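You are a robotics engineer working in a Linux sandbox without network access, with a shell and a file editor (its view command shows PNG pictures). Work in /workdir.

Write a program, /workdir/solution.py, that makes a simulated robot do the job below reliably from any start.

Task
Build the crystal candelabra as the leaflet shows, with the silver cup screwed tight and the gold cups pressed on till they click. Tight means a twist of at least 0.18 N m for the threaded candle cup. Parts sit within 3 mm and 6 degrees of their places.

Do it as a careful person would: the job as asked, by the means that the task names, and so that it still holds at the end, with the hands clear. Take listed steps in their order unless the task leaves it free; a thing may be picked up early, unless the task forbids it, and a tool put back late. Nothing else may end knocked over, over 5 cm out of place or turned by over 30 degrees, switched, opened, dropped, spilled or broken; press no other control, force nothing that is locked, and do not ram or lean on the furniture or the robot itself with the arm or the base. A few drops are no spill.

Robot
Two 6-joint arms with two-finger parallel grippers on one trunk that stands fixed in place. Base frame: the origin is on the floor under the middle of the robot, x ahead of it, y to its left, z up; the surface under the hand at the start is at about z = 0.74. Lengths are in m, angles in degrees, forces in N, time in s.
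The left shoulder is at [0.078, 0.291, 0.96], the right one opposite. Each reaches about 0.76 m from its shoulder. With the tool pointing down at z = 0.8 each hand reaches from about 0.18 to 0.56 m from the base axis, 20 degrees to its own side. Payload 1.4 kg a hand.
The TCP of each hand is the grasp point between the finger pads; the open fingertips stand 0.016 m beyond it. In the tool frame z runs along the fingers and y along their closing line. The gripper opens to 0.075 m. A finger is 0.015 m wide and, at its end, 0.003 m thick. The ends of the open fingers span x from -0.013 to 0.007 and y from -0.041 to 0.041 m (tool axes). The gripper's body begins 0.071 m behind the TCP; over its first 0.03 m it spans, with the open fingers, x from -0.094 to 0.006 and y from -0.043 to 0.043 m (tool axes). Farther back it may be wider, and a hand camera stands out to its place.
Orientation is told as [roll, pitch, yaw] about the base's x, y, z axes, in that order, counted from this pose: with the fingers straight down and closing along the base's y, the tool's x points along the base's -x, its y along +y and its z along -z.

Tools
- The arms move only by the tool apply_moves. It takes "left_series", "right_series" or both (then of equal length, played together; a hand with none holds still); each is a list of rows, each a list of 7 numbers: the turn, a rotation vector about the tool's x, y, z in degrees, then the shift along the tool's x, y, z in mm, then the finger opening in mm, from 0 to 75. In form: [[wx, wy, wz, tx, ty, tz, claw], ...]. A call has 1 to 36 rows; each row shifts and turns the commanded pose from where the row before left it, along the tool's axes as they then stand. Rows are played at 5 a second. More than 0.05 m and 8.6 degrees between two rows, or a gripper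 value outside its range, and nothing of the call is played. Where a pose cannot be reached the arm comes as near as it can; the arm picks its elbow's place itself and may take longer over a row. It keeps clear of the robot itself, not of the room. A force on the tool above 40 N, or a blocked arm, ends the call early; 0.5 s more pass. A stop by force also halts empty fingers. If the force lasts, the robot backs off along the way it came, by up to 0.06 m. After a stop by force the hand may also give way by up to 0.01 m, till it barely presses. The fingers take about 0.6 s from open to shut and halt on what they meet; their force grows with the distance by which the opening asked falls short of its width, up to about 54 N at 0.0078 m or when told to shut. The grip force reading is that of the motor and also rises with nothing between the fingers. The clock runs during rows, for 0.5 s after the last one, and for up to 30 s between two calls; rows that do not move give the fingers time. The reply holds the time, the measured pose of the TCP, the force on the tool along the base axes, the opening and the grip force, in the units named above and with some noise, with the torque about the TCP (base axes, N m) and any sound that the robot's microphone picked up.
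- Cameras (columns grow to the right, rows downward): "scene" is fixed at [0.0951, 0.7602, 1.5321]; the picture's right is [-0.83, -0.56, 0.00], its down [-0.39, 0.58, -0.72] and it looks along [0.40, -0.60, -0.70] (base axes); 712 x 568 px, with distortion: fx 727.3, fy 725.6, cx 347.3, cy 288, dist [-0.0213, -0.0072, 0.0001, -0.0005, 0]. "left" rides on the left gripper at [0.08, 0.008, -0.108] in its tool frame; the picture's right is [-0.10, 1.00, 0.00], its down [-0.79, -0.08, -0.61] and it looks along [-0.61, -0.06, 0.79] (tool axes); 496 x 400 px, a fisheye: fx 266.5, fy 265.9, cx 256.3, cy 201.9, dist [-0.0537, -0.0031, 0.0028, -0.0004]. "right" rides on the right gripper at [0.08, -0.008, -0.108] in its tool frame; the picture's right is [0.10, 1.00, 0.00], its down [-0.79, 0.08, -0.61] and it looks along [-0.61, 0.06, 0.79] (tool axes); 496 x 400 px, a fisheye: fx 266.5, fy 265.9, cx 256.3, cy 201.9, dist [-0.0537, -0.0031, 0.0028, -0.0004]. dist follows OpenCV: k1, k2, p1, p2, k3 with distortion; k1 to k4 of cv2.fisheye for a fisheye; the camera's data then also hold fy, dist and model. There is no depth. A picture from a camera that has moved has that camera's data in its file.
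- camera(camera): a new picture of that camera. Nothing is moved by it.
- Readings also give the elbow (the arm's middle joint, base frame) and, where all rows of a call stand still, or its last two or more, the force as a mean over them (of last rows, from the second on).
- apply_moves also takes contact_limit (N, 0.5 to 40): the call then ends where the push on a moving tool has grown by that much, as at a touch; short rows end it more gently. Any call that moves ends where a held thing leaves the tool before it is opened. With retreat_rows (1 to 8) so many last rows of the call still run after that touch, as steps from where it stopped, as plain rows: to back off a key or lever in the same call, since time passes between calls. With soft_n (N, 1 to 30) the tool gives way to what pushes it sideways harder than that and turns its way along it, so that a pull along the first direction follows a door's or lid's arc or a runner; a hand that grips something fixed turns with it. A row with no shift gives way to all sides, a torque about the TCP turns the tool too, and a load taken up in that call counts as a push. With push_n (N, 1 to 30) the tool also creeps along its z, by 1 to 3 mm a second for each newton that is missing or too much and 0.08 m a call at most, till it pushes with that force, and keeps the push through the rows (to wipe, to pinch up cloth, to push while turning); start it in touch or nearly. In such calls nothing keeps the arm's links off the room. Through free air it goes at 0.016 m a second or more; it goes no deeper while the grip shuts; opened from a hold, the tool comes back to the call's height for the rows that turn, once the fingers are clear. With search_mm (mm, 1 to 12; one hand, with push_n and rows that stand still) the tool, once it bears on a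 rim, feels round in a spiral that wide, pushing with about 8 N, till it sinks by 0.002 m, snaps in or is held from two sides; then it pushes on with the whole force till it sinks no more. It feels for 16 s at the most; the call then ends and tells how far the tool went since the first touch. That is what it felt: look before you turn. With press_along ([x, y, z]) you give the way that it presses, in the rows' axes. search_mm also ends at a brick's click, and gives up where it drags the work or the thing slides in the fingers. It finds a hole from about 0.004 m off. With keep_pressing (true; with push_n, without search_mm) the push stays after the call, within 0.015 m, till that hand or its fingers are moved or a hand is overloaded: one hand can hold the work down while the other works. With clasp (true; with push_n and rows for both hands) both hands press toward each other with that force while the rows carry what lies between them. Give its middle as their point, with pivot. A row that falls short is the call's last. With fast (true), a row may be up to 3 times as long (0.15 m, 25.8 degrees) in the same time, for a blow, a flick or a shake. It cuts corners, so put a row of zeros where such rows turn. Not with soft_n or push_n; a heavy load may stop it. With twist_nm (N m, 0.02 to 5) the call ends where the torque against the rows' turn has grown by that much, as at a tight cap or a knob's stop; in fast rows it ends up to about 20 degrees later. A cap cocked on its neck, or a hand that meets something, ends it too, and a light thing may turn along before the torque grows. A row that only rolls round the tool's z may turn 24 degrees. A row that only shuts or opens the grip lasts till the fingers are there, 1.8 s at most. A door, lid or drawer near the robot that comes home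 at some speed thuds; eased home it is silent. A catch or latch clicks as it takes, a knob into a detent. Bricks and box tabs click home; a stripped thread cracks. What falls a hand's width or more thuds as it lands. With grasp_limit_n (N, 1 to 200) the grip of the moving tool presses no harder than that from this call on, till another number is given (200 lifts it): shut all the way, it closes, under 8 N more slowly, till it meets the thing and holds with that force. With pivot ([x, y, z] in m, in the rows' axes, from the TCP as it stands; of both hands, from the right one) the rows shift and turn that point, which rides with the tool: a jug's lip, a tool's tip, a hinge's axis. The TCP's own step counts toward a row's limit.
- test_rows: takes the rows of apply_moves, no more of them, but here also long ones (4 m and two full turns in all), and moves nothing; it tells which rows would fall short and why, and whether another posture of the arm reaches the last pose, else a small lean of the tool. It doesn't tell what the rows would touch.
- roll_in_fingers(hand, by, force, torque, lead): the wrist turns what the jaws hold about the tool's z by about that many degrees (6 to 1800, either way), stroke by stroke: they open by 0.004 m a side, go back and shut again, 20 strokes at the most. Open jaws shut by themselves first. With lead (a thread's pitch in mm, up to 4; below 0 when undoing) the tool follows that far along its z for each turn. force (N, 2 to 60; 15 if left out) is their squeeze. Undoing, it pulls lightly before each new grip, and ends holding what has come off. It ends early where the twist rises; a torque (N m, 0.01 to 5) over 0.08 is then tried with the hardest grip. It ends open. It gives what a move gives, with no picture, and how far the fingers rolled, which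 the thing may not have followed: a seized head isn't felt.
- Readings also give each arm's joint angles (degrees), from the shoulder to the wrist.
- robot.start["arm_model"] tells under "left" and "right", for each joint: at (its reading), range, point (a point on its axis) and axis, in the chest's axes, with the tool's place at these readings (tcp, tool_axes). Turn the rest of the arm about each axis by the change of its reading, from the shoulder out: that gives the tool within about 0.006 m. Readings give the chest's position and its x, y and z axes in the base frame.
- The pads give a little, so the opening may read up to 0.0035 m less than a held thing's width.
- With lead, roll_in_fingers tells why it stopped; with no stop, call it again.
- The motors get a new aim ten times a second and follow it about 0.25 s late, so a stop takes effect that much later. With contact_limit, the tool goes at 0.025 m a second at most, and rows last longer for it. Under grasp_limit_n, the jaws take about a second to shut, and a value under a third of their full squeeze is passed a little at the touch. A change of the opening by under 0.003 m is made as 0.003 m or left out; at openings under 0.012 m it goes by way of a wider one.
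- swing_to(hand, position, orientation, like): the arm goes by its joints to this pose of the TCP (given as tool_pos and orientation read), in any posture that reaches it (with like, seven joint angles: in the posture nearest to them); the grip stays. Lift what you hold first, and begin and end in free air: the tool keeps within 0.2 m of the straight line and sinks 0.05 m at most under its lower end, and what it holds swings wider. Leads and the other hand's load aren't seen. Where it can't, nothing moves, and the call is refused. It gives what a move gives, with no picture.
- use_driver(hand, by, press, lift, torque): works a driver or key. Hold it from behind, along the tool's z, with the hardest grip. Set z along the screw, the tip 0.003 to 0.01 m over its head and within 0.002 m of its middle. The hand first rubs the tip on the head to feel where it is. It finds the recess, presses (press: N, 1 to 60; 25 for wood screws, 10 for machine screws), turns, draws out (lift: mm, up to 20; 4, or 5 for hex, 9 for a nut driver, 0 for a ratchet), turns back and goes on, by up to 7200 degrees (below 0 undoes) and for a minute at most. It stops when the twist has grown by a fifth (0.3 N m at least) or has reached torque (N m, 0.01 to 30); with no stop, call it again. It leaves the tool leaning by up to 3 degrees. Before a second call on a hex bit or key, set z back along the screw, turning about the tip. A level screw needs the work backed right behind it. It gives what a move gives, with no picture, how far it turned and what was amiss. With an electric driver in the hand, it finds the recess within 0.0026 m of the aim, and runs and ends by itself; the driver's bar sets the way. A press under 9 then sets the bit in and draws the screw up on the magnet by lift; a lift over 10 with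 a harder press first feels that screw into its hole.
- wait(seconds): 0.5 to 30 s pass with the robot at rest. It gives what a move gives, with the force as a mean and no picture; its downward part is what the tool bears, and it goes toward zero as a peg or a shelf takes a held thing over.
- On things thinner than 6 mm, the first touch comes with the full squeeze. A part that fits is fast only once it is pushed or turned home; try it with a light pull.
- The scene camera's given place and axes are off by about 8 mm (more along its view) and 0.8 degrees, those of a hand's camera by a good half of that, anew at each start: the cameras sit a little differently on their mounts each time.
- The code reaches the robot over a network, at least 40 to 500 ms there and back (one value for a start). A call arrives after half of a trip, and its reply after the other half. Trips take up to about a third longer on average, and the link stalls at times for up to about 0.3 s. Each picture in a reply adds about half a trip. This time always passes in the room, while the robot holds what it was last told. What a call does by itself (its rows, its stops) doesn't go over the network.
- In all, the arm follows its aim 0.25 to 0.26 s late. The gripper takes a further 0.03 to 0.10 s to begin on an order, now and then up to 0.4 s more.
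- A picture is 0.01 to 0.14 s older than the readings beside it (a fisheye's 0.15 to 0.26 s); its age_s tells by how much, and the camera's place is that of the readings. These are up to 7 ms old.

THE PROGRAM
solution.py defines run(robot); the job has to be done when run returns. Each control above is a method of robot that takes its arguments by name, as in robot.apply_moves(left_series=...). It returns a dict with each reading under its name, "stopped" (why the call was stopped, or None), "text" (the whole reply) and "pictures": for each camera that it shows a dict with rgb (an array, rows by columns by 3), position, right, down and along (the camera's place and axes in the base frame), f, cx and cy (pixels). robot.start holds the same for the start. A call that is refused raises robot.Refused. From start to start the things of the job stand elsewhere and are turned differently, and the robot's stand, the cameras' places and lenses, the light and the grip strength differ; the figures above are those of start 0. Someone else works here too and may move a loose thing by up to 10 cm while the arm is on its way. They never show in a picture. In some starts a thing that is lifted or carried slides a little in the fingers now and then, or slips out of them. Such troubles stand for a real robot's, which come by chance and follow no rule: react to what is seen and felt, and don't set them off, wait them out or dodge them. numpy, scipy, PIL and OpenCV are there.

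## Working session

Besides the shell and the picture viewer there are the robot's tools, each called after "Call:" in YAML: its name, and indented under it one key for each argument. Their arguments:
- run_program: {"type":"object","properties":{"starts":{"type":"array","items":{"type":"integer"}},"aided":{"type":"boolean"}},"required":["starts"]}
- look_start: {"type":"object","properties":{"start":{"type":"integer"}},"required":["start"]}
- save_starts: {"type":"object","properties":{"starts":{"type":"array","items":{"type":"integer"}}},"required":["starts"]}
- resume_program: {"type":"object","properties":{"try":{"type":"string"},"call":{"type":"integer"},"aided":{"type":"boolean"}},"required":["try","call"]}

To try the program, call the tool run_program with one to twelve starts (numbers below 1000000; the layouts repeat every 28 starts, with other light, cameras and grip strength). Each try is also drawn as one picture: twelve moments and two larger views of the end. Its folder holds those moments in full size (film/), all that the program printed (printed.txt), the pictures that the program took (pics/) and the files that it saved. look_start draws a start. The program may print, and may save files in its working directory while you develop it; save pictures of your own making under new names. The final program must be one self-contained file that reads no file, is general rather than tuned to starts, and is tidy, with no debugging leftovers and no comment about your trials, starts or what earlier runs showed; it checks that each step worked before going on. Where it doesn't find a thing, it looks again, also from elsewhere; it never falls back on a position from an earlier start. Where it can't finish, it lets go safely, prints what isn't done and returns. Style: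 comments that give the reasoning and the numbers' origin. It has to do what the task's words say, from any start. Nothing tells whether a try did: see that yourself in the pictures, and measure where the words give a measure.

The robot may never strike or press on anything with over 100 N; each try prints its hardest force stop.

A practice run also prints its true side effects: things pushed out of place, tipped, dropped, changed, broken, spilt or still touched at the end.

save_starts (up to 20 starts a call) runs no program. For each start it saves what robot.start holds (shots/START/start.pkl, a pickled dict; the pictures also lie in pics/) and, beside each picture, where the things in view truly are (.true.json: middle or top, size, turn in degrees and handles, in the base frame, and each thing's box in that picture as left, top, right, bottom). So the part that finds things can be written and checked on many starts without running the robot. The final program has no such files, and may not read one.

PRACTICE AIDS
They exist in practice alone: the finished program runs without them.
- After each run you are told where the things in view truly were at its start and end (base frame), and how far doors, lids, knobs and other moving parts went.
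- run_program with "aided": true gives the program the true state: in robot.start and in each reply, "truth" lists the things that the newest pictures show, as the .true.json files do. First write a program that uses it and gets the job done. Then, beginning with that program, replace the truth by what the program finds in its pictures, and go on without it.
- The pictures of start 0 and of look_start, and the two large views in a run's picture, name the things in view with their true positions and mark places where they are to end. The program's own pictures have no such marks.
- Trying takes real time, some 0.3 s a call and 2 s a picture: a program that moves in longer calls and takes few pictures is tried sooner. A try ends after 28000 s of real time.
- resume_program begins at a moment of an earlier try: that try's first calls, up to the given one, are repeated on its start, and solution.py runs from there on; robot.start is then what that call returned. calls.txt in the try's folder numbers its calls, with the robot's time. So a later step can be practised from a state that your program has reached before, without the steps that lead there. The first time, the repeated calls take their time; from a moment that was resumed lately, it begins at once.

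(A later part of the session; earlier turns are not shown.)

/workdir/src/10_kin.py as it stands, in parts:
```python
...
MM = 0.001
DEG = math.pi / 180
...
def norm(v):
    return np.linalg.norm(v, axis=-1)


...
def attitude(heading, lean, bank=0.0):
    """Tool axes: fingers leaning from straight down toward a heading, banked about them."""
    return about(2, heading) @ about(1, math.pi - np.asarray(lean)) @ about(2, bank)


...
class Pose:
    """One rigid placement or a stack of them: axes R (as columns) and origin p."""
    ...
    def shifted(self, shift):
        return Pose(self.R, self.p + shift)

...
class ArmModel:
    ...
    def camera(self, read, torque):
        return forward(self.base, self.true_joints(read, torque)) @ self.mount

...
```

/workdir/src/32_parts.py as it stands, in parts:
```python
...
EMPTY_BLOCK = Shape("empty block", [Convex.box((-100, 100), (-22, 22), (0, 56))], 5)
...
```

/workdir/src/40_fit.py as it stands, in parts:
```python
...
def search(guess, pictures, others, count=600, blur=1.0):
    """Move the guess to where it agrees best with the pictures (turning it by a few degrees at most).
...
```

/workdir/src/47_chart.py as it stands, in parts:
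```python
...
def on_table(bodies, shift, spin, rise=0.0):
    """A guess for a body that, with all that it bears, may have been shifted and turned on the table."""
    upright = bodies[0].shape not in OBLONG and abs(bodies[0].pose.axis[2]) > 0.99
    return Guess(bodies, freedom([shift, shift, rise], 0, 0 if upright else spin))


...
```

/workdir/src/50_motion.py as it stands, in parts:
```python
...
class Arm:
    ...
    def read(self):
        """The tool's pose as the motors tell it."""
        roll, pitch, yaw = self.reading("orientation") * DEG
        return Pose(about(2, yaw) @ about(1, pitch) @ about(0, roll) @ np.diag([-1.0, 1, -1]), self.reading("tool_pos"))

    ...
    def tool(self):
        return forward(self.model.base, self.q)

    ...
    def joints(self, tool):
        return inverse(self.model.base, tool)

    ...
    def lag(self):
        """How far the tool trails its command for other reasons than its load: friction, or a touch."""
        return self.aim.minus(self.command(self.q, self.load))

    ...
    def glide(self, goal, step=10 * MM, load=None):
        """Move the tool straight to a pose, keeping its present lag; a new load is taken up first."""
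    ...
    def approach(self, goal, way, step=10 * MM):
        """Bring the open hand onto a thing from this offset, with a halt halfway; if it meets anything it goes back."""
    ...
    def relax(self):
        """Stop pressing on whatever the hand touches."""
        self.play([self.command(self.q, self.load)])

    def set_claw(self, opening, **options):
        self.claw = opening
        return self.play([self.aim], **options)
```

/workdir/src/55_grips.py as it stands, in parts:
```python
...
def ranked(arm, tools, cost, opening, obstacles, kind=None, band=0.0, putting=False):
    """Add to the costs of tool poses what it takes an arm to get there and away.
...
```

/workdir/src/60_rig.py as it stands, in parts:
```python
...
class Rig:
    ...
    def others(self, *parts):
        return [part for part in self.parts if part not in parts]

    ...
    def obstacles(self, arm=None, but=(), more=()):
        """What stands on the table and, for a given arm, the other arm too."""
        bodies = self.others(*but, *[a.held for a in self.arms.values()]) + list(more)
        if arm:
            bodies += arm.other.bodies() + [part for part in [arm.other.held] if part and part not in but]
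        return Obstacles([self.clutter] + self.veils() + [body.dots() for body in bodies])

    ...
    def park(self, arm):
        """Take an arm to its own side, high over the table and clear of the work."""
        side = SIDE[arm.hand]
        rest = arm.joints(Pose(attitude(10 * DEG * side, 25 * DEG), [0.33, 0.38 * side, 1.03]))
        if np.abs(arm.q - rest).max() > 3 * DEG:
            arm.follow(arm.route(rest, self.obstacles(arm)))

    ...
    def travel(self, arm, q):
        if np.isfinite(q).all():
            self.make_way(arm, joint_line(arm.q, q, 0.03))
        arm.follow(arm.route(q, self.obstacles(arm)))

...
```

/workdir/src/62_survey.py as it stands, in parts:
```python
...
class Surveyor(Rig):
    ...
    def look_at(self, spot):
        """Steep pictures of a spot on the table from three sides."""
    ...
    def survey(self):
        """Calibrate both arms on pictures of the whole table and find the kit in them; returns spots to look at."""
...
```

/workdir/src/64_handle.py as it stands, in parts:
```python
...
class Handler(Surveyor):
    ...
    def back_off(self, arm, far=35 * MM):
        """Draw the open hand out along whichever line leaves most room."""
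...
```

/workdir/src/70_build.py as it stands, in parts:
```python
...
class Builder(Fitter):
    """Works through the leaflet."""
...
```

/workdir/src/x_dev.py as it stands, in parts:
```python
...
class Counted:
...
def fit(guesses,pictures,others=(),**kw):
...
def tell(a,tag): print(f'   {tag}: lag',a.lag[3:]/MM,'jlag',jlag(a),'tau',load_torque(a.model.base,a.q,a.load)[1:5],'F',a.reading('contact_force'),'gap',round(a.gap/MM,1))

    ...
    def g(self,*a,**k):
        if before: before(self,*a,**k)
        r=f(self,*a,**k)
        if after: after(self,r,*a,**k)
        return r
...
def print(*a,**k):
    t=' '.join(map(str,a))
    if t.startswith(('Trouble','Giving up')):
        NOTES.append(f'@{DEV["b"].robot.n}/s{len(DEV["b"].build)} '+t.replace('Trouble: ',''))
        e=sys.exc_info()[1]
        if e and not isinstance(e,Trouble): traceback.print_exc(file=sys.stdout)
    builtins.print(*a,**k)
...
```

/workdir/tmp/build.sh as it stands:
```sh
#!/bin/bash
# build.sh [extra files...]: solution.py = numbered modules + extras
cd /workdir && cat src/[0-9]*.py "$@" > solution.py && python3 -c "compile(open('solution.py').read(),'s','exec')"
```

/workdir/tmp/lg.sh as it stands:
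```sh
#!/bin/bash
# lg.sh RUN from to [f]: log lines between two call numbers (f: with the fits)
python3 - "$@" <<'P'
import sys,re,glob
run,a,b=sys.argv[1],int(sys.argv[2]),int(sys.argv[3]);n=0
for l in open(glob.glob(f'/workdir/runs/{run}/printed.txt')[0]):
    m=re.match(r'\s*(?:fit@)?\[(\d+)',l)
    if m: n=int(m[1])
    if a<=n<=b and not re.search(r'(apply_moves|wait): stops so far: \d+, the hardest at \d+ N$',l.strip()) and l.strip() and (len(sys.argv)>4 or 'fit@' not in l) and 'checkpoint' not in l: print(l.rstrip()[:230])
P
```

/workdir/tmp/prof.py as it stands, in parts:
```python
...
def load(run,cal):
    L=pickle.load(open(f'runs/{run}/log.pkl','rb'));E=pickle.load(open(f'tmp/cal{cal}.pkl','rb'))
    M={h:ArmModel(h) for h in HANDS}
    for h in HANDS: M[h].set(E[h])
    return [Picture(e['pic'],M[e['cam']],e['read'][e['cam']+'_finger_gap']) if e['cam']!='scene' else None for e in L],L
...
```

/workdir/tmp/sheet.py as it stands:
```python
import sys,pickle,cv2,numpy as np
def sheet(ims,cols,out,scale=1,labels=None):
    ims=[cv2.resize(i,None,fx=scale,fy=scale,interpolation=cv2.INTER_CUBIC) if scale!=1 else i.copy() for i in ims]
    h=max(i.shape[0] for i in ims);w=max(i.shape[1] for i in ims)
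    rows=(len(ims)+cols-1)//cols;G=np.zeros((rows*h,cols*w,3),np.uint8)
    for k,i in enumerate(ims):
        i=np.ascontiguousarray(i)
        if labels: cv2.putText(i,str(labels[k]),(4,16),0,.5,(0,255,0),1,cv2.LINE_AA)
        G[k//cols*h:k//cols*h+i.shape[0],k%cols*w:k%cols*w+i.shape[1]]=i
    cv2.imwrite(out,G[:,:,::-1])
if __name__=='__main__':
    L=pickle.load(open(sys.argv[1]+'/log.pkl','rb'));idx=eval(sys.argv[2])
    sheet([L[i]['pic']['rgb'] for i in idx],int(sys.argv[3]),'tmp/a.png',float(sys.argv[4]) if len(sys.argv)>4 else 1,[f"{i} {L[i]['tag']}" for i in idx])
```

```bash
cd /workdir; ls runs/053_start47/pics | sed -n 1,400p | tail -30 | tr '\n' ' '; cat tmp/lib.py tmp/fake.py tmp/t12.py; tmp/lg.sh 053_start47 462 522 f
```

```text
497_left.json 497_left.png 503_right.json 503_right.png 504_left.json 504_left.png 509_right.json 509_right.png 510_left.json 510_left.png 515_left.json 515_left.png 518_left.json 518_left.png 536_left.json 536_left.png 539_left.json 539_left.png 543_left.json 543_left.png 546_left.json 546_left.png 549_left.json 549_left.png 567_left.json 567_left.png 570_left.json 570_left.png 573_left.json 573_left.png import glob,pickle,sys,time
sys.path.insert(0,'/workdir/tmp')
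from sheet import sheet
for _f in sorted(glob.glob('/workdir/src/[0-9]*.py')): exec(compile(open(_f).read(),_f,'exec'))
np.set_printoptions(precision=2,suppress=True,linewidth=170)
def overlay(p,bodies,others=(),size=400,zoom=None,centre=None,gain=1.3,draw=True):
    """crop round the bodies with their model edges"""
    c=p.project(bodies[0].middle if centre is None else centre)
    r=zoom or max(14,1.25*bodies[0].shape.radius*p.focal[0]/norm(bodies[0].middle-p.camera.p))
    k=size/(2*r);M=np.array([[-k,0,size/2+k*c[0]],[0,-k,size/2+k*c[1]]])
    im=cv2.warpAffine(np.clip(p.rgb*gain,0,255).astype('u1'),M,(size,size),flags=cv2.INTER_CUBIC)
    if draw:
        pts,t,w=visible_edges(bodies,p,list(others))
        for x in p.project(pts)@M[:,:2].T+M[:,2]: cv2.circle(im,(int(x[0]*8),int(x[1]*8)),8,(0,255,0),-1,cv2.LINE_AA,3)
    return im
exec(open('/workdir/src/x_dev.py').read().split("DEV={")[0].split("def overlay")[0])
class _R:
    def __init__(s,reading): s.start=reading;s.n=0
def raw(run,n,cls=None):
    """rig and picture as they were at that picture of a dev run"""
    d=pickle.load(open(glob.glob(f'/workdir/runs/{run}/raw/{n:04d}.pkl')[0],'rb'))
    if d['clutter'] is None: d['clutter']=np.zeros((0,3))
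    rig=(cls or Fitter)(_R(d['reading']));restore(rig,d);a=rig.arms[d['hand']]
    p=Picture(d['data'],a.model,a.gap,a.other.bodies(),a.load);p.n=n
    return rig,p
def raws(run): return sorted(int(f[-8:-4]) for f in glob.glob(f'/workdir/runs/{run}*/raw/*.pkl'))
from lib import *
import lib
class Fake:
    """tracks perfectly; no pictures"""
    class Refused(Exception): pass
    def __init__(s,reading): s.start=dict(reading);s.n=0;s.rig=None;s.rows=0
    def apply_moves(s,**kw):
        r=dict(s.rig.reading);s.n+=1
        for h in HANDS:
            if rows:=kw.get(h+'_series'):
                a=s.rig.arms[h];P=a.aim;s.rows+=len(rows)
                for row in rows: P=P@Pose(turn(np.array(row[:3])*DEG),np.array(row[3:6])*MM)
                q=inverse(a.model.stated,P)
                if np.isnan(q).any(): print('NAN command');continue
                P=forward(a.model.stated,q+load_torque(a.model.base,q,a.load)/STIFFNESS)
                r[h+'_tool_pos']=P.p;r[h+'_orientation']=Rotation.from_matrix(P.R@np.diag([-1.,1,-1])).as_euler('xyz',degrees=True)
                r[h+'_finger_gap']=rows[-1][6]*MM if rows[-1][6] else (a.width if a.held else getattr(s,'next_gap',0))
        r.update(stopped=None,text='');return r
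    def wait(s,**kw): return s.rig.reading
def fake(run,n=None,ck=None):
    f=glob.glob(f'/workdir/runs/{run}/raw/{n:04d}.pkl' if n else f'/workdir/runs/{run}/ck_{ck:02d}.pkl')[0];d=pickle.load(open(f,'rb'))
    d0=pickle.load(open(glob.glob(f'/workdir/runs/{run}/ck_*.pkl')[0],'rb'))
    if d['clutter'] is None: d['clutter']=d0['clutter'];d['barred']=d0.get('barred')
    R=Fake(d['reading']);rig=Builder(R);R.rig=rig;restore(rig,d);return rig
NAMES_=['finger','finger','palm','camera','upper','fore','wrist','cargo']
def why(arm,q,obs=None):
    rig=arm.rig;bodies=arm.bodies(q)+([Body(arm.held.shape,forward(arm.model.base,q)@arm.in_hand)] if arm.held else [])
    out=[]
    things=[(str(p),p.dots()) for p in rig.parts if p is not arm.held]+[('o.'+n,b.dots()) for n,b in zip(NAMES_,arm.other.bodies())]+[('clutter',rig.clutter)]
    for n,b in zip(NAMES_,bodies):
        out+=[(round(float(b.distance(d).min())/MM,1),n,t) for t,d in things]+[(round(float(height(b))/MM,1),n,'table')]
        if n not in('upper','fore'): out.append((round(float(off_trunk(b))/MM,1),n,'trunk'))
    return sorted(out)[:3],'slack',round(float(arm.model.slack(q))/DEG,1)
from fake import *
def show(r,part):
    if not r: return None
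    R=r.tool.R
    return f"cost {r.cost:.1f} own {r.grip.cost:.1f} z{r.grip.place[2]/MM:.0f} spot {r.grip.spot[::2]/MM} lean {np.arccos(-R[2,2])/DEG:.0f} slope {np.arcsin(abs(R[2,1]))/DEG:.0f} skew {np.arcsin(abs(R[:,1]@part.pose.axis))/DEG:.0f} open {r.opening/MM:.0f} lift {r.lift/MM:.1f}"
if __name__=='__main__':
  for run in ['046_start19','046_start22','047_start26','045_start12']:
    rig=fake(run,ck=8);d,=[p for p in rig.parts if p.shape is DROP and not p.built];b,=[p for p in rig.parts if p.shape is EMPTY_BLOCK]
    print(run,'drop',d.middle,d.pose.axis,'block',b.pose.p,b.pose.R[:,0],'gap',b.distance(d.dots()).min()/MM,'local',b.pose.local(d.middle)/MM)
    arm=rig.arms['left'];P=b.pose
    for sh in (0,20,40):
        n=P.R[:,1]*np.sign(P.R[0,1]);b.pose=P.shifted(-n*sh*MM);obs=rig.obstacles()
        t=time.time()
        for k in range(2): print('  ',sh,show(pinch(arm,d,obs,rig.random),d),round(time.time()-t,1))
        e=rig.easiest(d,obs);print('   square',show(e,d))
[462] locate drop 0.37 [-0.25 -0.32 -0.55] 0.3
##### 8 drop
[462] TAKE drop at [0.53 0.16] left cost 6.0 pitch None z40 spot [ 4.17 13.14] lean 37 lift 10.1
   fit@[466] candle block s=0.34 n=272 d=[2.02 1.03 0.  ] r=[ 0.    0.   -0.09]
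   fit@[466] drop s=0.37 n=72 d=[-0.64  1.32  0.  ] r=[ 0.    0.   -0.07]
   fit@[469] candle block s=0.53 n=187 d=[3.58 1.05 0.  ] r=[0.   0.   0.13]
   fit@[469] drop s=0.00 n=0 d=[0. 0. 0.] r=[0. 0. 0.]
[480] closed False 0.0 lag [-2.88  2.55 -5.3 ]
Trouble: the fingers shut to 0.0 mm on the drop.
[480] RECOVER True
[484] LOOKNEAR [0.53 0.16 0.75] ['drop']
   fit@[487, 490, 493] empty block s=0.65 n=1782 d=[-0.75 -0.66  0.  ] r=[ 0.    0.   -0.54]
[493] regain drop [0.52 0.15 0.75] [ 0.34 -0.94  0.1 ] 0.29
[493] still lost []
[493] TAKE drop at [0.52 0.15] left cost 6.5 pitch None z40 spot [ 4.37 13.37] lean 36 lift 10.0
   fit@[496] candle block s=0.44 n=288 d=[0.98 1.03 0.  ] r=[ 0.    0.   -0.09]
   fit@[496] drop s=0.49 n=28 d=[-0.08  0.75  0.  ] r=[0.   0.   0.45]
   fit@[499] candle block s=0.47 n=226 d=[1.58 1.06 0.  ] r=[0.   0.   0.09]
   fit@[499] drop s=0.00 n=0 d=[0. 0. 0.] r=[0. 0. 0.]
[509] closed False 1.0 lag [-0.56  1.59 -3.25]
Trouble: the fingers shut to 1.0 mm on the drop.
[509] RECOVER True
[513] LOOKNEAR [0.52 0.15 0.75] ['drop']
   fit@[516, 519, 522] empty block s=0.66 n=1448 d=[-0.74 -1.69  0.  ] r=[ 0.    0.   -0.39]
[522] regain drop [0.52 0.14 0.75] [ 0.09 -0.99  0.1 ] 0.32
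[522] still lost []
Trouble: no hand can get hold of the drop.
[522] RECOVER 1
Trouble: no hand can get hold of the drop.
```

View /workdir/runs/053_start47/film.png

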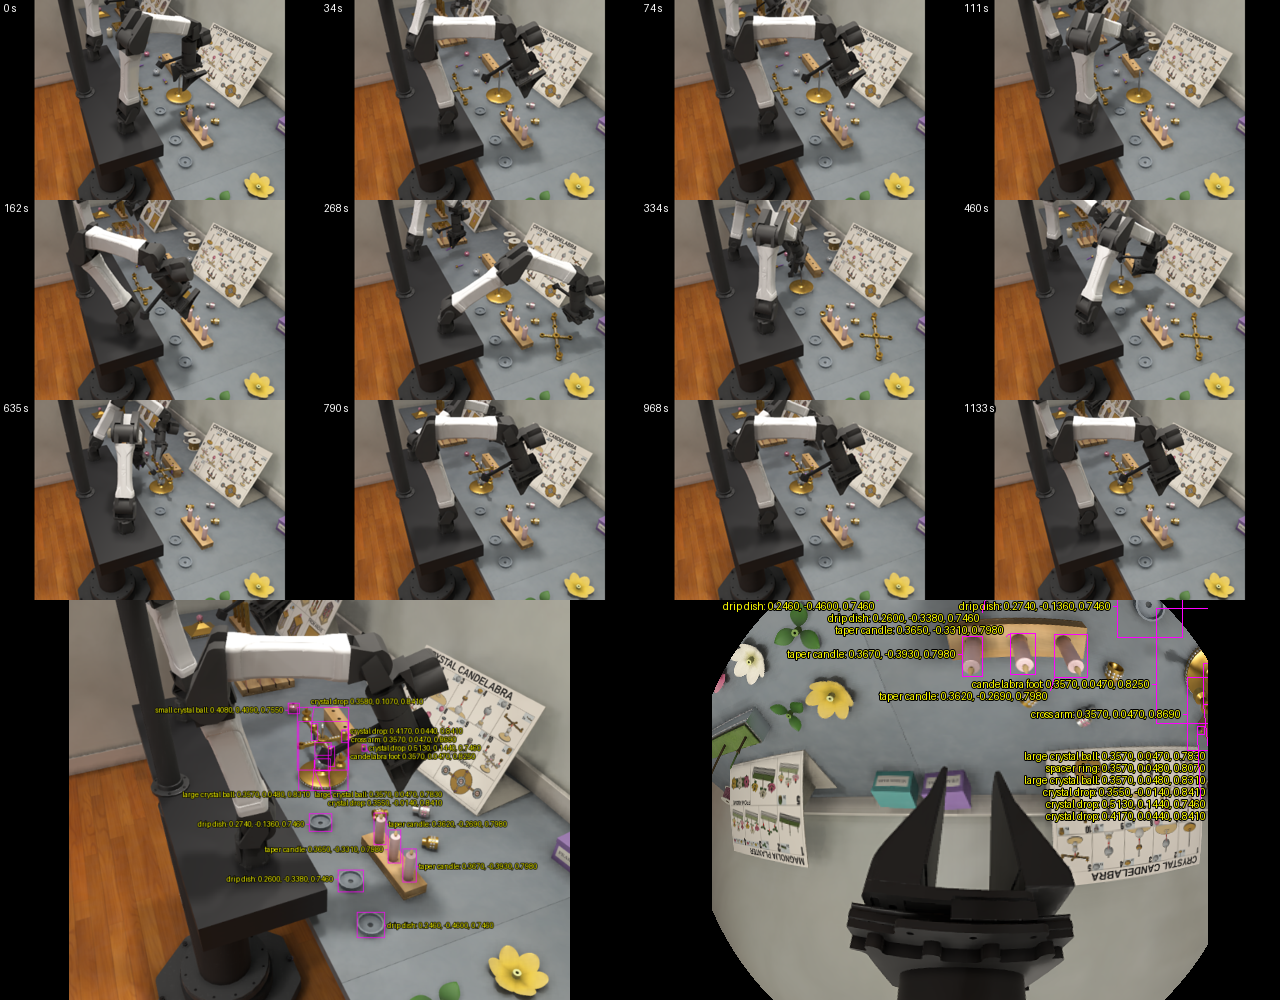

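```bash
cd /workdir; python3 - <<'E'
import json,glob
for f in sorted(glob.glob('/workdir/shots/19/pics/*.true.json')+glob.glob('/workdir/shots/19/*.true.json'))[:3]:
    d=json.load(open(f));print(f,[ (t.get('name')) for t in (d if isinstance(d,list) else d.get('things',d))])
E
ls shots | tr '\n' ' '; export OMP_NUM_THREADS=1 OPENBLAS_NUM_THREADS=1; cd tmp; sed -i "s/for run in \['046_start19'/for run in ['053_start47','046_start19'/" t12.py; timeout 550 python3 t12.py
```

```text
/workdir/shots/19/pics/000_left.true.json ['candelabra foot', 'large crystal ball', 'spacer ring', 'large crystal ball', 'cross arm', 'small crystal ball', 'drip dish', 'drip dish', 'drip dish', 'taper candle', 'taper candle', 'taper candle', 'crystal drop', 'crystal drop', 'crystal drop', 'threaded candle cup']
/workdir/shots/19/pics/000_right.true.json ['candelabra foot', 'large crystal ball', 'spacer ring', 'large crystal ball', 'cross arm', 'small crystal ball', 'drip dish', 'drip dish', 'drip dish', 'taper candle', 'taper candle', 'taper candle', 'crystal drop', 'crystal drop', 'crystal drop', 'threaded candle cup']
/workdir/shots/19/pics/000_scene.true.json ['candelabra foot', 'large crystal ball', 'spacer ring', 'large crystal ball', 'cross arm', 'small crystal ball', 'drip dish', 'drip dish', 'drip dish', 'taper candle', 'taper candle', 'taper candle', 'crystal drop', 'crystal drop', 'crystal drop', 'threaded candle cup']
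0 1 10 11 12 13 14 15 16 17 18 19 2 20 21 22 23 24 25 26 27 3 4 5 6 7 8 9 053_start47 drop [0.53 0.16 0.75] [ 0.28 -0.96  0.1 ] block [0.49 0.21 0.74] [0.05 1.   0.  ] gap 6.450442678185969 local [-47.71 -38.64   6.42]
   0 cost 6.4 own 5.2 z34 spot [ 4.48 13.46] lean 35 slope 32 skew 45 open 39 lift 8.9 48.1
   0 cost 6.0 own 4.8 z39 spot [ 4.21 13.25] lean 35 slope 32 skew 44 open 43 lift 9.9 101.2
   square None
   20 cost 1.6 own 1.1 z29 spot [ 1.81 11.83] lean 13 slope 8 skew 22 open 33 lift 2.6 7.1
   20 cost 1.9 own 1.0 z33 spot [ 2.56 11.6 ] lean 8 slope 5 skew 20 open 30 lift 1.1 17.8
   square None
   40 cost 1.3 own 0.6 z31 spot [ 0.88 10.29] lean 2 slope 0 skew 14 open 30 lift 0.7 3.4
   40 cost 1.2 own 0.7 z27 spot [ 0.11 10.77] lean 4 slope 0 skew 14 open 30 lift 0.7 5.4
   square cost 1.2 own 0.6 z52 spot [ 3.  11.5] lean 36 slope 0 skew 0 open 31 lift 0.0
046_start19 drop [0.53 0.16 0.75] [ 0.23 -0.97  0.1 ] block [0.49 0.21 0.74] [0.05 1.   0.  ] gap 7.97445968746939 local [-47.65 -39.1    6.42]
   0 cost 6.5 own 5.3 z34 spot [ 4.36 13.36] lean 33 slope 29 skew 52 open 45 lift 9.8 43.3
   0 cost 6.4 own 5.6 z35 spot [ 4.09 13.1 ] lean 30 slope 26 skew 57 open 60 lift 12.1 99.8
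   square None
   20 cost 1.5 own 1.0 z29 spot [ 1.33 11.56] lean 12 slope 7 skew 19 open 32 lift 2.2 7.0
   20 cost 1.9 own 0.8 z40 spot [ 1.98 11.19] lean 11 slope 4 skew 21 open 33 lift 0.6 21.3
   square None
   40 cost 1.2 own 0.6 z29 spot [ 0.38 10.43] lean 2 slope 0 skew 11 open 29 lift 0.7 3.8
   40 cost 1.2 own 0.6 z27 spot [ 0.11 10.77] lean 4 slope 0 skew 11 open 29 lift 0.7 5.9
   square cost 1.2 own 0.6 z52 spot [ 3.  11.5] lean 36 slope 0 skew 0 open 31 lift 0.0
046_start22 drop [0.66 0.3  0.75] [ 0.02 -1.    0.1 ] block [0.59 0.27 0.74] [-0.  1.  0.] gap 44.77312067060015 local [ 29.06 -74.48   6.42]
   0 cost 3.9 own 3.7 z34 spot [ 3.05 12.05] lean 33 slope 6 skew 73 open 75 lift 4.3 7.8
   0 cost 3.8 own 3.7 z35 spot [ 3.   11.99] lean 34 slope 7 skew 72 open 75 lift 4.6 15.1
   square None
   20 cost 2.2 own 1.5 z34 spot [ 2.04 12.17] lean 20 slope 20 skew 4 open 27 lift 3.9 4.9
   20 cost 2.0 own 1.4 z31 spot [ 1.48 12.29] lean 19 slope 19 skew 1 open 27 lift 3.8 6.4
   square None
   40 cost 1.9 own 1.4 z32 spot [ 0.44 12.04] lean 19 slope 19 skew 1 open 26 lift 3.7 3.7
   40 cost 2.0 own 1.4 z31 spot [-0.29 12.24] lean 20 slope 20 skew 0 open 26 lift 3.8 5.6
   square None
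047_start26 drop [0.61 0.32 0.75] [-0.28  0.95  0.1 ] block [0.55 0.27 0.74] [-0.  1.  0.] gap 17.148393650952524 local [ 42.65 -54.07   6.42]
   0 cost 3.3 own 3.1 z32 spot [ 2.35 11.69] lean 17 slope 1 skew 70 open 75 lift 1.0 8.9
   0 cost 3.3 own 3.1 z31 spot [ 2.53 11.74] lean 19 slope 3 skew 68 open 75 lift 2.4 13.2
   square None
   20 cost 1.5 own 0.8 z28 spot [ 1.36 11.4 ] lean 9 slope 9 skew 7 open 26 lift 2.0 6.6
   20 cost 1.5 own 0.8 z30 spot [ 1.73 11.39] lean 8 slope 7 skew 11 open 29 lift 2.0 12.6
   square cost 3.2 own 1.2 z27 spot [ 3. 13.] lean 31 slope 0 skew 0 open 23 lift 0.0
   40 cost 1.2 own 0.9 z53 spot [0.65 9.68] lean 9 slope 8 skew 4 open 34 lift 2.1 0.6
   40 cost 1.2 own 0.9 z33 spot [ 2.94 11.78] lean 13 slope 8 skew 2 open 27 lift 1.7 3.9
   square cost 1.6 own 0.3 z52 spot [1.  9.5] lean 25 slope 0 skew 0 open 31 lift 0.0
045_start12 drop [0.72 0.41 0.75] [-0.04 -0.99  0.1 ] block [0.58 0.37 0.74] [-0.  1.  0.] gap 108.55127769328385 local [  30.73 -139.54    6.42]
   0 cost 2.9 own 2.1 z34 spot [ 3.69 13.  ] lean 51 slope 16 skew 28 open 36 lift 4.5 1.4
   0 cost 2.9 own 2.3 z35 spot [ 3.98 12.92] lean 48 slope 19 skew 26 open 32 lift 4.8 12.1
   square None
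   20 cost 2.7 own 2.1 z35 spot [ 3.87 12.65] lean 50 slope 15 skew 31 open 37 lift 4.6 1.4
   20 cost 3.0 own 2.3 z34 spot [ 3.83 12.95] lean 50 slope 16 skew 31 open 34 lift 4.2 3.3
   square None
   40 cost 2.8 own 2.2 z32 spot [ 3.87 12.96] lean 51 slope 15 skew 31 open 37 lift 4.6 1.2
   40 cost 2.7 own 2.2 z29 spot [ 3.93 12.81] lean 50 slope 12 skew 36 open 41 lift 4.2 2.0
   square None
```

```bash
cd /workdir; python3 - <<'E'
import json,glob,collections
c=collections.Counter()
for f in glob.glob('/workdir/shots/*/pics/*.true.json')+glob.glob('/workdir/runs/*/pics/*.true.json'):
    d=json.load(open(f))
    for t in (d if isinstance(d,list) else d.get('things',d)): c[t['name']]+=1
print(c)
E
grep -h "regain candle block\|regain empty block" runs/05*/printed.txt | grep -v "^\[11[0-9]\]" | head; cat src/x_dev.py | cut -c1-200 | sed -n 1,140p
```

```text
Counter({'crystal drop': 330, 'drip dish': 252, 'taper candle': 252, 'large crystal ball': 168, 'candelabra foot': 84, 'spacer ring': 84, 'cross arm': 84, 'small crystal ball': 84, 'threaded candle cup': 6})

# ---------------- development harness (never part of the final program) ----------------
import pickle, os, time, traceback
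np.set_printoptions(precision=2,suppress=True,linewidth=170)
SHAPES={s.name:s for s in COLOURS}
class Counted:
    def __init__(s,robot,n=0): s.r,s.n,s.start,s.pics,s.spent=robot,n,robot.start,[],0.
    def __getattr__(s,name):
        if name=='Refused': return s.r.Refused
        def f(**kw):
            t=time.time();r=getattr(s.r,name)(**kw);s.n+=1;s.spent+=time.time()-t
            if name!='camera' and name!='test_rows':
                extra=[l for l in r['text'].split('\n') if not l.startswith(('t:','left_','right_','chest','left joints','right joints'))]
                if extra: print(f'   [{s.n}] {name}:',' | '.join(extra))
            return r
        return f
def P2(p): return None if p is None else (p.R,p.p)
def snapshot(rig,**more):
    allp=rig.parts+rig.lost+[r for p in rig.lost for r,_ in p.riders]
    ix=lambda p:None if p is None else allp.index(p)
    def enc(p):
        return dict(host=ix(p.host),built=p.built,place=p.place,fast=p.fast,score=p.score,misses=p.misses,home=p.home and (P2(p.home[0]),ix(p.home[1])),riders=[(ix(r),P2(q)) for r,q in p.riders] if p 
    return dict(n=rig.robot.n,parts=[(p.shape.name,P2(p.pose),enc(p)) for p in allp],counts=(len(rig.parts),len(rig.lost)),clutter=rig.clutter,barred=np.packbits(rig.barred) if np.ndim(rig.barred) els
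        ghost=[(b.shape.name,P2(b.pose)) for b in getattr(rig,'ghost',[])],build={k:ix(p) for k,p in getattr(rig,'build',{}).items()},
        arms={h:dict(err=a.model.errors,aim=P2(a.aim),claw=a.claw,load=a.load,held=ix(a.held),in_hand=P2(a.in_hand),width=a.width,g=a.held and (P2(a.grip.tool),)+tuple(a.grip)[1:]) for h,a in rig.arms
def restore(rig,d):
    allp=[]
    for n,p,v in d['parts']: allp.append(Part(SHAPES[n],p and Pose(*p)));vars(allp[-1]).update(v)
    at=lambda i:None if i is None else allp[i]
    for p in allp: p.host=at(p.host);p.home=p.home and (Pose(*p.home[0]),at(p.home[1]));p.riders=[(at(i),Pose(*q)) for i,q in p.riders]
    a,b=d.get('counts',(len(allp),0));rig.parts,rig.lost=allp[:a],allp[a:a+b]
    if 'counts' not in d:
        for p in allp:
            if p.shape is CANDLE: p.host=[q for q in allp if q.shape is CANDLE_BLOCK][0]
    if d.get('barred') is not None: rig.barred=np.unpackbits(d['barred'])[:Chart.CELLS[...,0].size].reshape(Chart.CELLS.shape[:2])>0
    rig.clutter=d['clutter'];rig.ghost=[Body(SHAPES[n],Pose(*p)) for n,p in d.get('ghost',[])];B=d.get('build',[]);rig.build={k:at(i) for k,i in (B.items() if isinstance(B,dict) else enumerate(B))}
    for k,p in rig.build.items():
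        if k and p.place is None: p.place=np.array(STEPS[k][2])*MM
    if 'reading' in d: rig.reading=d['reading']
    for h,a in rig.arms.items():
        e=d['arms'][h];a.model.set(e['err'])
        if 'aim' in e:
            a.aim,a.claw,a.load=Pose(*e['aim']),e['claw'],e['load']
            if e['held'] is not None and 'g' in e: a.held=at(e['held']);a.in_hand=Pose(*e['in_hand']);a.width=e['width'];a.grip=Grip(Pose(*e['g'][0]),*e['g'][1:])
    rig.robot.n=d.get('n',0)
def checkpoint(rig,name,**more):
    pickle.dump(snapshot(rig,**more),open(f'ck_{name}.pkl','wb'));print(f'== checkpoint {name} at call {rig.robot.n} t={rig.reading["t"]}')
def overlay(p,bodies,others=(),size=400,zoom=None,centre=None,gain=1.3,draw=True):
    c=p.project(bodies[0].middle if centre is None else centre)
    r=zoom or min(150,max(14,1.25*bodies[0].shape.radius*p.focal[0]/norm(bodies[0].middle-p.camera.p)))
    k=size/(2*r);M=np.array([[-k,0,size/2+k*c[0]],[0,-k,size/2+k*c[1]]])
    im=cv2.warpAffine(np.clip(p.rgb*gain,0,255).astype('u1'),M,(size,size),flags=cv2.INTER_CUBIC)
    if draw:
        pts,t,w=visible_edges(bodies,p,list(others))
        for x in p.project(pts)@M[:,:2].T+M[:,2]: cv2.circle(im,(int(x[0]*8),int(x[1]*8)),5,(0,255,0),-1,cv2.LINE_AA,3)
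    return im
DEV={'n':0,'rig':None}
_picture=Rig.picture
def picture(self,arm):
    self.rest()
    data=self.robot.camera(camera=arm.hand)['pictures'][arm.hand]
    p=Picture(data,arm.model,arm.gap,arm.other.bodies(),arm.load);p.place(arm.nudge);p.n=self.robot.n;DEV['rig']=self
    os.makedirs('raw',exist_ok=True)
    d=snapshot(self,data=data,hand=arm.hand);d['clutter']=d['barred']=None
    pickle.dump(d,open(f'raw/{p.n:04d}.pkl','wb'))
    return p
Rig.picture=picture
_fit=fit
def fit(guesses,pictures,others=(),**kw):
    _fit(guesses,pictures,others,**kw);out=np.zeros((len(pictures),6))
    if DEV['rig'] is not None and len(pictures)<=3 and not DEV.get('quiet'):
        os.makedirs('dbg',exist_ok=True)
        print(f'   fit@{[p.n for p in pictures]}','; '.join(f"{g.bodies[0].shape.name} s={g.score:.2f} n={g.seen:.0f} d={(g.free@g.state)[3:]/MM} r={(g.free@g.state)[:3]/DEG}" for g in guesses))
        for p,nu in zip(pictures,out):
            keep=p.camera;p.camera=Pose(turn(-nu[:3])@keep.R,keep.p-nu[3:])
            im=overlay(p,[b for g in guesses for b in g.bodies],others,size=320,zoom=None if len(guesses)==1 else 65 if guesses[-1].within<1 else 170);p.camera=keep
            cv2.putText(im,f'{p.n} {p.hand[0]} '+' '.join(f'{g.score:.2f}' for g in guesses),(3,14),0,.5,(255,255,0),1,cv2.LINE_AA)
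            DEV['n']+=1;cv2.imwrite(f'dbg/{p.n:04d}_{DEV["n"]:03d}.jpg',im[:,:,::-1],[1,93])
    return out

def angle_between(a,b): return np.arctan2(norm(np.cross(a,b)),(a*b).sum(-1))
def jlag(a): return (inverse(a.model.stated,a.aim)-inverse(a.model.stated,a.command(a.q,a.load)))/DEG
def tell(a,tag): print(f'   {tag}: lag',a.lag[3:]/MM,'jlag',jlag(a),'tau',load_torque(a.model.base,a.q,a.load)[1:5],'F',a.reading('contact_force'),'gap',round(a.gap/MM,1))

def wrap_method(cls,name,before=None,after=None):
    f=getattr(cls,name)
    def g(self,*a,**k):
        if before: before(self,*a,**k)
        r=f(self,*a,**k)
        if after: after(self,r,*a,**k)
        return r
    setattr(cls,name,g)
def say(rig,*a): print(f'[{rig.robot.n}]',*a)
def rs(r): return f"{r.part} at {r.part.middle[:2]} {r.arm.hand} cost {r.cost:.1f} pitch {r.grip.pitch} z{r.grip.place[2]/MM:.0f} spot {r.grip.spot[::2]/MM} lean {np.arccos(-r.tool.axis[2])/DEG:.0f} l
wrap_method(Handler,'take',lambda s,r:say(s,'TAKE',rs(r)))
wrap_method(Handler,'close_on',None,lambda s,r,a,p,g:say(s,'closed',r,round(a.gap/MM,1),'lag',a.lag[3:]/MM))
wrap_method(Handler,'hand_over',lambda s,*a:say(s,'HANDOVER'))
wrap_method(Handler,'set_down',lambda s,a,*x,**k:say(s,'SETDOWN',a.held),lambda s,r,a,*x,**k:say(s,'set down',a.tool.p))
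wrap_method(Surveyor,'look_near',lambda s,spot:say(s,'LOOKNEAR',spot,[str(p) for p in s.lost]),lambda s,r,spot:say(s,'still lost',[str(p) for p in s.lost]))
wrap_method(Surveyor,'look_round',lambda s:say(s,'LOOKROUND',[str(p) for p in s.lost]))
wrap_method(Rig,'regain',None,lambda s,r,p,pose,host=None:s.robot.n>79 and say(s,'regain',p,p.middle,p.pose.axis,round(p.score,2)))
wrap_method(Fitter,'lower',None,lambda s,r,a,d,step:say(s,f'lower {d/MM:.1f} short {r/MM:.1f} lag',a.lag[3:]/MM,'z',round((a.held.pose.p[2]-TABLE)/MM,1)))
wrap_method(Fitter,'line_up',lambda s,a,seat,aside:say(s,'line_up',a.hand,aside/MM),lambda s,r,a,seat,aside:say(s,'lined',(a.held.pose.p-r.pose@seat.mouth)/MM,'tilt',round(angle_between(a.held.pose.ax
wrap_method(Fitter,'locate',None,lambda s,r,p,seat,pics:say(s,'locate',p,round(r[0],2),r[1]/MM,round(angle_between(p.pose.axis,UP)/DEG,1)))
wrap_method(Fitter,'has_given_way',None,lambda s,r,a:say(s,'GIVENWAY' if r else 'entered',a.held,round(a.held.score,2)))
_disp=displacement
def displacement(b,p,o):
    r=_disp(b,p,o)
    if r.any(): builtins.print(f'   [{p.n}] displaced',p.hand,r/MM)
    return r
wrap_method(Fitter,'sits',None,lambda s,r,p,seat,pics:r or say(s,'NOTSEATED',p))
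wrap_method(Builder,'recover',lambda s,keep:say(s,'RECOVER',keep))
wrap_method(Builder,'do_step',lambda s,k:print('#####',k,STEPS[k][0].name),lambda s,r,k:checkpoint(s,f'{k+1:02d}'))
wrap_method(Builder,'inspect',lambda s:say(s,'INSPECT'))
wrap_method(Builder,'choose_site',lambda s:(checkpoint(s,'00'),print('found',' '.join(f'{p.shape.name[:4]}{p.score:.2f}' for p in s.parts),'lost',[str(p) for p in s.lost])))
def _stock(s,pics): DEV['quiet']=1
wrap_method(Surveyor,'take_stock',_stock,lambda s,r,p:DEV.update(quiet=0))
wrap_method(Surveyor,'seek',_stock,lambda s,r,p:DEV.update(quiet=0))
CK=open('/workdir/tmp/CK').read().strip()
import builtins,sys
NOTES=[]
def print(*a,**k):
    t=' '.join(map(str,a))
    if t.startswith(('Trouble','Giving up')):
        NOTES.append(f'@{DEV["b"].robot.n}/s{len(DEV["b"].build)} '+t.replace('Trouble: ',''))
        e=sys.exc_info()[1]
        if e and not isinstance(e,Trouble): traceback.print_exc(file=sys.stdout)
    builtins.print(*a,**k)
_run,_init,_survey=run,Builder.__init__,Builder.survey
def _i(s,robot): _init(s,robot);DEV['b']=s
Builder.__init__=_i
if CK: Builder.survey=lambda s:restore(s,pickle.load(open(CK,'rb'))) or []
def run(robot):
    try: _run(Counted(robot))
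    except Exception: traceback.print_exc(file=sys.stdout)
    b=DEV['b']
    builtins.print(' '*2000)
    builtins.print('END steps',len(b.build),'calls',b.robot.n,'t',b.reading['t'],'cpu',round(time.process_time()),'\n'+'\n'.join(NOTES[:14]))
```

```bash
cd /workdir; cat > src/x_exp.py <<'E'

def run(robot):
    b=Builder(Counted(robot));b.survey()
    blk,=[p for p in b.parts if p.shape is EMPTY_BLOCK];arm=b.arms['left']
    obs=b.obstacles();best=None
    n=40000;r=b.random
    R=attitude(r.uniform(-180,180,n)*DEG,r.uniform(0,40,n)*DEG,r.uniform(-180,180,n)*DEG)
    x=r.uniform(-30,30,n)*MM
    al=np.abs(R[:,:,1]@blk.pose.R[:,1]);k=np.nonzero(al>np.cos(12*DEG))[0]
    tools=Pose(R[k],blk.pose@np.c_[x[k],0*x[k],0*x[k]+0.052])
    f=ranked(arm,tools,30*(1-al[k])+10*np.abs(x[k]),np.full(len(k),0.066),obs)
    print(f);c,i,way=f[0];T=tools[i]
    arm.claw=0.066;b.park(arm.other);b.travel(arm,arm.joints(T.shifted(way)))
    rep=robot.camera(camera='left');print('truth',[t['name'] for t in rep.get('truth',[])])
    arm.approach(T,way)
    arm.set_claw(0,grasp_limit_n=20);tell(arm,'closed');p0=arm.tool.p
    for k in range(5):
        arm.glide(arm.tool.shifted(np.array([-0.003,0,0])));tell(arm,f'pull {(arm.tool.p-p0)/MM}')
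    arm.relax();arm.set_claw(0.066);b.back_off(arm)
    pics=b.look_at(blk.middle);p=blk.pose.p.copy();g=on_table([blk],8*MM,4*DEG);search(g,pics,b.others(blk),800,1.5);fit([g],pics,b.others(blk));print('moved',(blk.pose.p-p)/MM,g.score)
E
echo /workdir/runs/053_start47/ck_08.pkl > tmp/CK; grep "checkpoint 08" runs/053_start47/printed.txt; tmp/build.sh src/x_dev.py src/x_exp.py
```

```text
== checkpoint 08 at call 462 t=714.6
```

Call:
resume_program:
  try: "053_start47"
  call: 462
  aided: true

```text
start 47: the program ran to its end; ended at 753 s after 23 calls; force stops 0; side effects: none; picture: runs/054_start47/film.png
truly, at the start (base frame, m): candelabra foot middle [0.41, -0.06, 0.825], turned -90.0 degrees; large crystal ball middle [0.382, 0.181, 0.757], turned 9.0 degrees; spacer ring middle [0.366, -0.195, 0.747], turned 158.0 degrees; large crystal ball middle [0.628, 0.235, 0.757], turned 98.0 degrees; cross arm middle [0.24, 0.07, 0.761], turned 85.0 degrees; small crystal ball middle [0.408, 0.409, 0.755], turned 55.0 degrees; drip dish middle [0.274, -0.136, 0.746], turned 73.0 degrees; drip dish middle [0.246, -0.46, 0.746], turned -124.0 degrees; drip dish middle [0.26, -0.338, 0.746], turned 160.0 degrees; taper candle middle [0.362, -0.269, 0.798], turned -88.0 degrees; taper candle middle [0.365, -0.331, 0.798], turned -88.0 degrees; taper candle middle [0.367, -0.393, 0.798], turned -88.0 degrees; crystal drop middle [0.323, 0.303, 0.746], turned -75.0 degrees; crystal drop middle [0.399, 0.097, 0.746], turned -4.0 degrees; crystal drop middle [0.493, 0.339, 0.746], turned -114.0 degrees; threaded candle cup middle [0.518, -0.2, 0.754], turned 140.0 degrees
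truly, at the end (base frame, m): candelabra foot middle [0.357, 0.047, 0.825], turned -59.0 degrees; large crystal ball middle [0.357, 0.047, 0.783], turned -11.0 degrees; spacer ring middle [0.357, 0.048, 0.807], turned 176.0 degrees; large crystal ball middle [0.357, 0.048, 0.831], turned 101.0 degrees; cross arm middle [0.357, 0.047, 0.869], turned 89.0 degrees; small crystal ball middle [0.408, 0.409, 0.755], turned 55.0 degrees; drip dish middle [0.274, -0.136, 0.746], turned 73.0 degrees; drip dish middle [0.246, -0.46, 0.746], turned -124.0 degrees; drip dish middle [0.26, -0.338, 0.746], turned 160.0 degrees; taper candle middle [0.362, -0.269, 0.798], turned -88.0 degrees; taper candle middle [0.365, -0.331, 0.798], turned -88.0 degrees; taper candle middle [0.367, -0.393, 0.798], turned -88.0 degrees; crystal drop middle [0.355, -0.014, 0.841], turned -36.0 degrees; crystal drop middle [0.524, 0.156, 0.746], turned 13.0 degrees; crystal drop middle [0.417, 0.044, 0.841], turned 21.0 degrees; crystal drop middle [0.358, 0.107, 0.841], turned -37.0 degrees
[(np.float64(0.2535903779810502), np.int64(1769), array([-0.  , -0.  ,  0.04]))]
truth ['candelabra foot', 'large crystal ball', 'spacer ring', 'large crystal ball', 'cross arm', 'small crystal ball', 'drip dish', 'drip dish', 'drip dish', 'taper candle', 'taper candle', 'taper candle', 'crystal drop', 'crystal drop', 'crystal drop', 'crystal drop']
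   closed: lag [-0.09 -0.   -0.07] jlag [-0.01 -0.18  0.35 -0.29 -0.01  0.29] tau [0. 0. 0. 0.] F [ 2.2 -1.4  1. ] gap 45.0
   pull [-0.59 -0.49 -0.02]: lag [-2.53  0.5  -0.09] jlag [-0.06 -0.4   0.8  -0.19 -0.03  0.2 ] tau [0. 0. 0. 0.] F [ 3.9 -1.9  1.7] gap 45.0
   pull [-1.98 -0.88  0.23]: lag [-4.17  0.89 -0.42] jlag [-0.04 -0.14  0.41  0.57 -0.16  0.02] tau [0. 0. 0. 0.] F [ 3.7 -1.2  0.8] gap 45.0
   pull [-2.57 -1.56  0.39]: lag [-6.61  1.59 -0.64] jlag [-0.04 -0.19  0.57  0.96 -0.26 -0.06] tau [0. 0. 0. 0.] F [ 4.9 -0.9  1.3] gap 45.0
   pull [-3.36 -1.75  0.56]: lag [-8.85  1.78 -0.86] jlag [-0.05 -0.2   0.63  1.4  -0.45 -0.16] tau [0. 0. 0. 0.] F [ 5.  -1.2  1.5] gap 45.0
   pull [-6.12 -1.84  0.77]: lag [-9.09  1.88 -1.08] jlag [ 0.01 -0.08  0.42  1.65 -0.63 -0.23] tau [0. 0. 0. 0.] F [ 5.  -0.8 -0.3] gap 45.0
   fit@[478, 481, 484] empty block s=0.67 n=1765 d=[-3.04 -0.38  0.  ] r=[ 0.    0.   -0.05]
moved [-3.04 -0.38  0.  ] 0.6717549317959772
```

```bash
cd /workdir; python3 - <<'E'
p='/workdir/src/x_exp.py';s=open(p).read()
s=s.replace("""    for k in range(5):
        arm.glide(arm.tool.shifted(np.array([-0.003,0,0])));tell(arm,f'pull {(arm.tool.p-p0)/MM}')
""","""    for k in range(9):
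        arm.glide(arm.tool.shifted(np.array([-0.004,0,0])));tell(arm,f'pull {(arm.tool.p-p0)/MM}')
        if norm(arm.lag[3:])>0.016: break
""").replace("on_table([blk],8*MM,4*DEG)","on_table([blk],15*MM,4*DEG)").replace("b.others(blk),800,1.5","b.others(blk),3000,1.5")
open(p,'w').write(s)
E
tmp/build.sh src/x_dev.py src/x_exp.py
```

```text
(no output)
```

Call:
resume_program:
  try: "053_start47"
  call: 462

```text
start 47: the program ran to its end; ended at 758 s after 27 calls; force stops 0; side effects: none; picture: runs/055_start47/film.png
truly, at the start (base frame, m): candelabra foot middle [0.41, -0.06, 0.825], turned -90.0 degrees; large crystal ball middle [0.382, 0.181, 0.757], turned 9.0 degrees; spacer ring middle [0.366, -0.195, 0.747], turned 158.0 degrees; large crystal ball middle [0.628, 0.235, 0.757], turned 98.0 degrees; cross arm middle [0.24, 0.07, 0.761], turned 85.0 degrees; small crystal ball middle [0.408, 0.409, 0.755], turned 55.0 degrees; drip dish middle [0.274, -0.136, 0.746], turned 73.0 degrees; drip dish middle [0.246, -0.46, 0.746], turned -124.0 degrees; drip dish middle [0.26, -0.338, 0.746], turned 160.0 degrees; taper candle middle [0.362, -0.269, 0.798], turned -88.0 degrees; taper candle middle [0.365, -0.331, 0.798], turned -88.0 degrees; taper candle middle [0.367, -0.393, 0.798], turned -88.0 degrees; crystal drop middle [0.323, 0.303, 0.746], turned -75.0 degrees; crystal drop middle [0.399, 0.097, 0.746], turned -4.0 degrees; crystal drop middle [0.493, 0.339, 0.746], turned -114.0 degrees; threaded candle cup middle [0.518, -0.2, 0.754], turned 140.0 degrees
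truly, at the end (base frame, m): candelabra foot middle [0.357, 0.047, 0.825], turned -59.0 degrees; large crystal ball middle [0.357, 0.047, 0.783], turned -11.0 degrees; spacer ring middle [0.357, 0.048, 0.807], turned 176.0 degrees; large crystal ball middle [0.357, 0.048, 0.831], turned 101.0 degrees; cross arm middle [0.357, 0.047, 0.869], turned 89.0 degrees; small crystal ball middle [0.408, 0.409, 0.755], turned 55.0 degrees; drip dish middle [0.274, -0.136, 0.746], turned 73.0 degrees; drip dish middle [0.246, -0.46, 0.746], turned -124.0 degrees; drip dish middle [0.26, -0.338, 0.746], turned 160.0 degrees; taper candle middle [0.362, -0.269, 0.798], turned -88.0 degrees; taper candle middle [0.365, -0.331, 0.798], turned -88.0 degrees; taper candle middle [0.367, -0.393, 0.798], turned -88.0 degrees; crystal drop middle [0.355, -0.014, 0.841], turned -36.0 degrees; crystal drop middle [0.524, 0.156, 0.746], turned 13.0 degrees; crystal drop middle [0.417, 0.044, 0.841], turned 21.0 degrees; crystal drop middle [0.358, 0.107, 0.841], turned -37.0 degrees
[(np.float64(0.2535903779810502), np.int64(1769), array([-0.  , -0.  ,  0.04]))]
truth []
   closed: lag [-0.39  0.1  -0.17] jlag [-0.02 -0.05  0.14 -0.06  0.04  0.06] tau [0. 0. 0. 0.] F [-3.1  0.9  0.3] gap 45.0
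   pull [-1.18 -1.17  0.45]: lag [-3.25  1.29 -0.7 ] jlag [ 0.04 -0.07  0.36  0.38 -0.09 -0.08] tau [0. 0. 0. 0.] F [ 3.8 -1.9  2. ] gap 45.0
   pull [-2.28 -1.27  0.61]: lag [-6.2   1.39 -0.93] jlag [-0.04 -0.03  0.35  1.04 -0.26 -0.16] tau [0. 0. 0. 0.] F [ 4.8 -1.5  1.5] gap 45.0
   pull [-3.16 -1.75  0.56]: lag [-9.35  1.88 -0.96] jlag [-0.04 -0.1   0.47  1.66 -0.53 -0.28] tau [0. 0. 0. 0.] F [ 5.5 -2.6  2.9] gap 45.0
   pull [-6.22 -1.35  0.48]: lag [-10.31   1.48  -0.89] jlag [-0.1  -0.08  0.42  1.91 -0.62 -0.38] tau [0. 0. 0. 0.] F [ 5.3 -0.3  2.4] gap 45.0
   pull [-11.54  -1.25   0.84]: lag [-8.96  1.37 -1.22] jlag [-0.    0.    0.28  1.7  -0.75 -0.34] tau [0. 0. 0. 0.] F [ 4.8 -0.7  1. ] gap 45.0
   pull [-12.92  -1.34   1.  ]: lag [-11.62   1.47  -1.45] jlag [-0.07  0.1   0.17  2.41 -0.93 -0.42] tau [0. 0. 0. 0.] F [ 5.1 -1.1  2.5] gap 45.0
   pull [-17.75  -1.33   0.86]: lag [-10.77   1.46  -1.28] jlag [-0.03 -0.06  0.4   2.   -0.93 -0.24] tau [0. 0. 0. 0.] F [ 5.6 -1.1  0.1] gap 45.0
   pull [-21.59  -1.22   0.69]: lag [-10.92   1.35  -1.11] jlag [-0.02 -0.14  0.46  1.98 -1.04 -0.22] tau [0. 0. 0. 0.] F [ 5.6 -0.9  0.3] gap 45.0
   pull [-26.62  -0.92   0.53]: lag [-9.88  1.05 -0.93] jlag [-0.01 -0.01  0.19  2.04 -1.03 -0.19] tau [0. 0. 0. 0.] F [ 5.3 -1.6  0.7] gap 45.0
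   fit@[482, 485, 488] empty block s=0.65 n=1731 d=[-23.03  -0.5    0.  ] r=[0.   0.   0.25]
moved [-23.03  -0.5    0.  ] 0.6524179959512086
```

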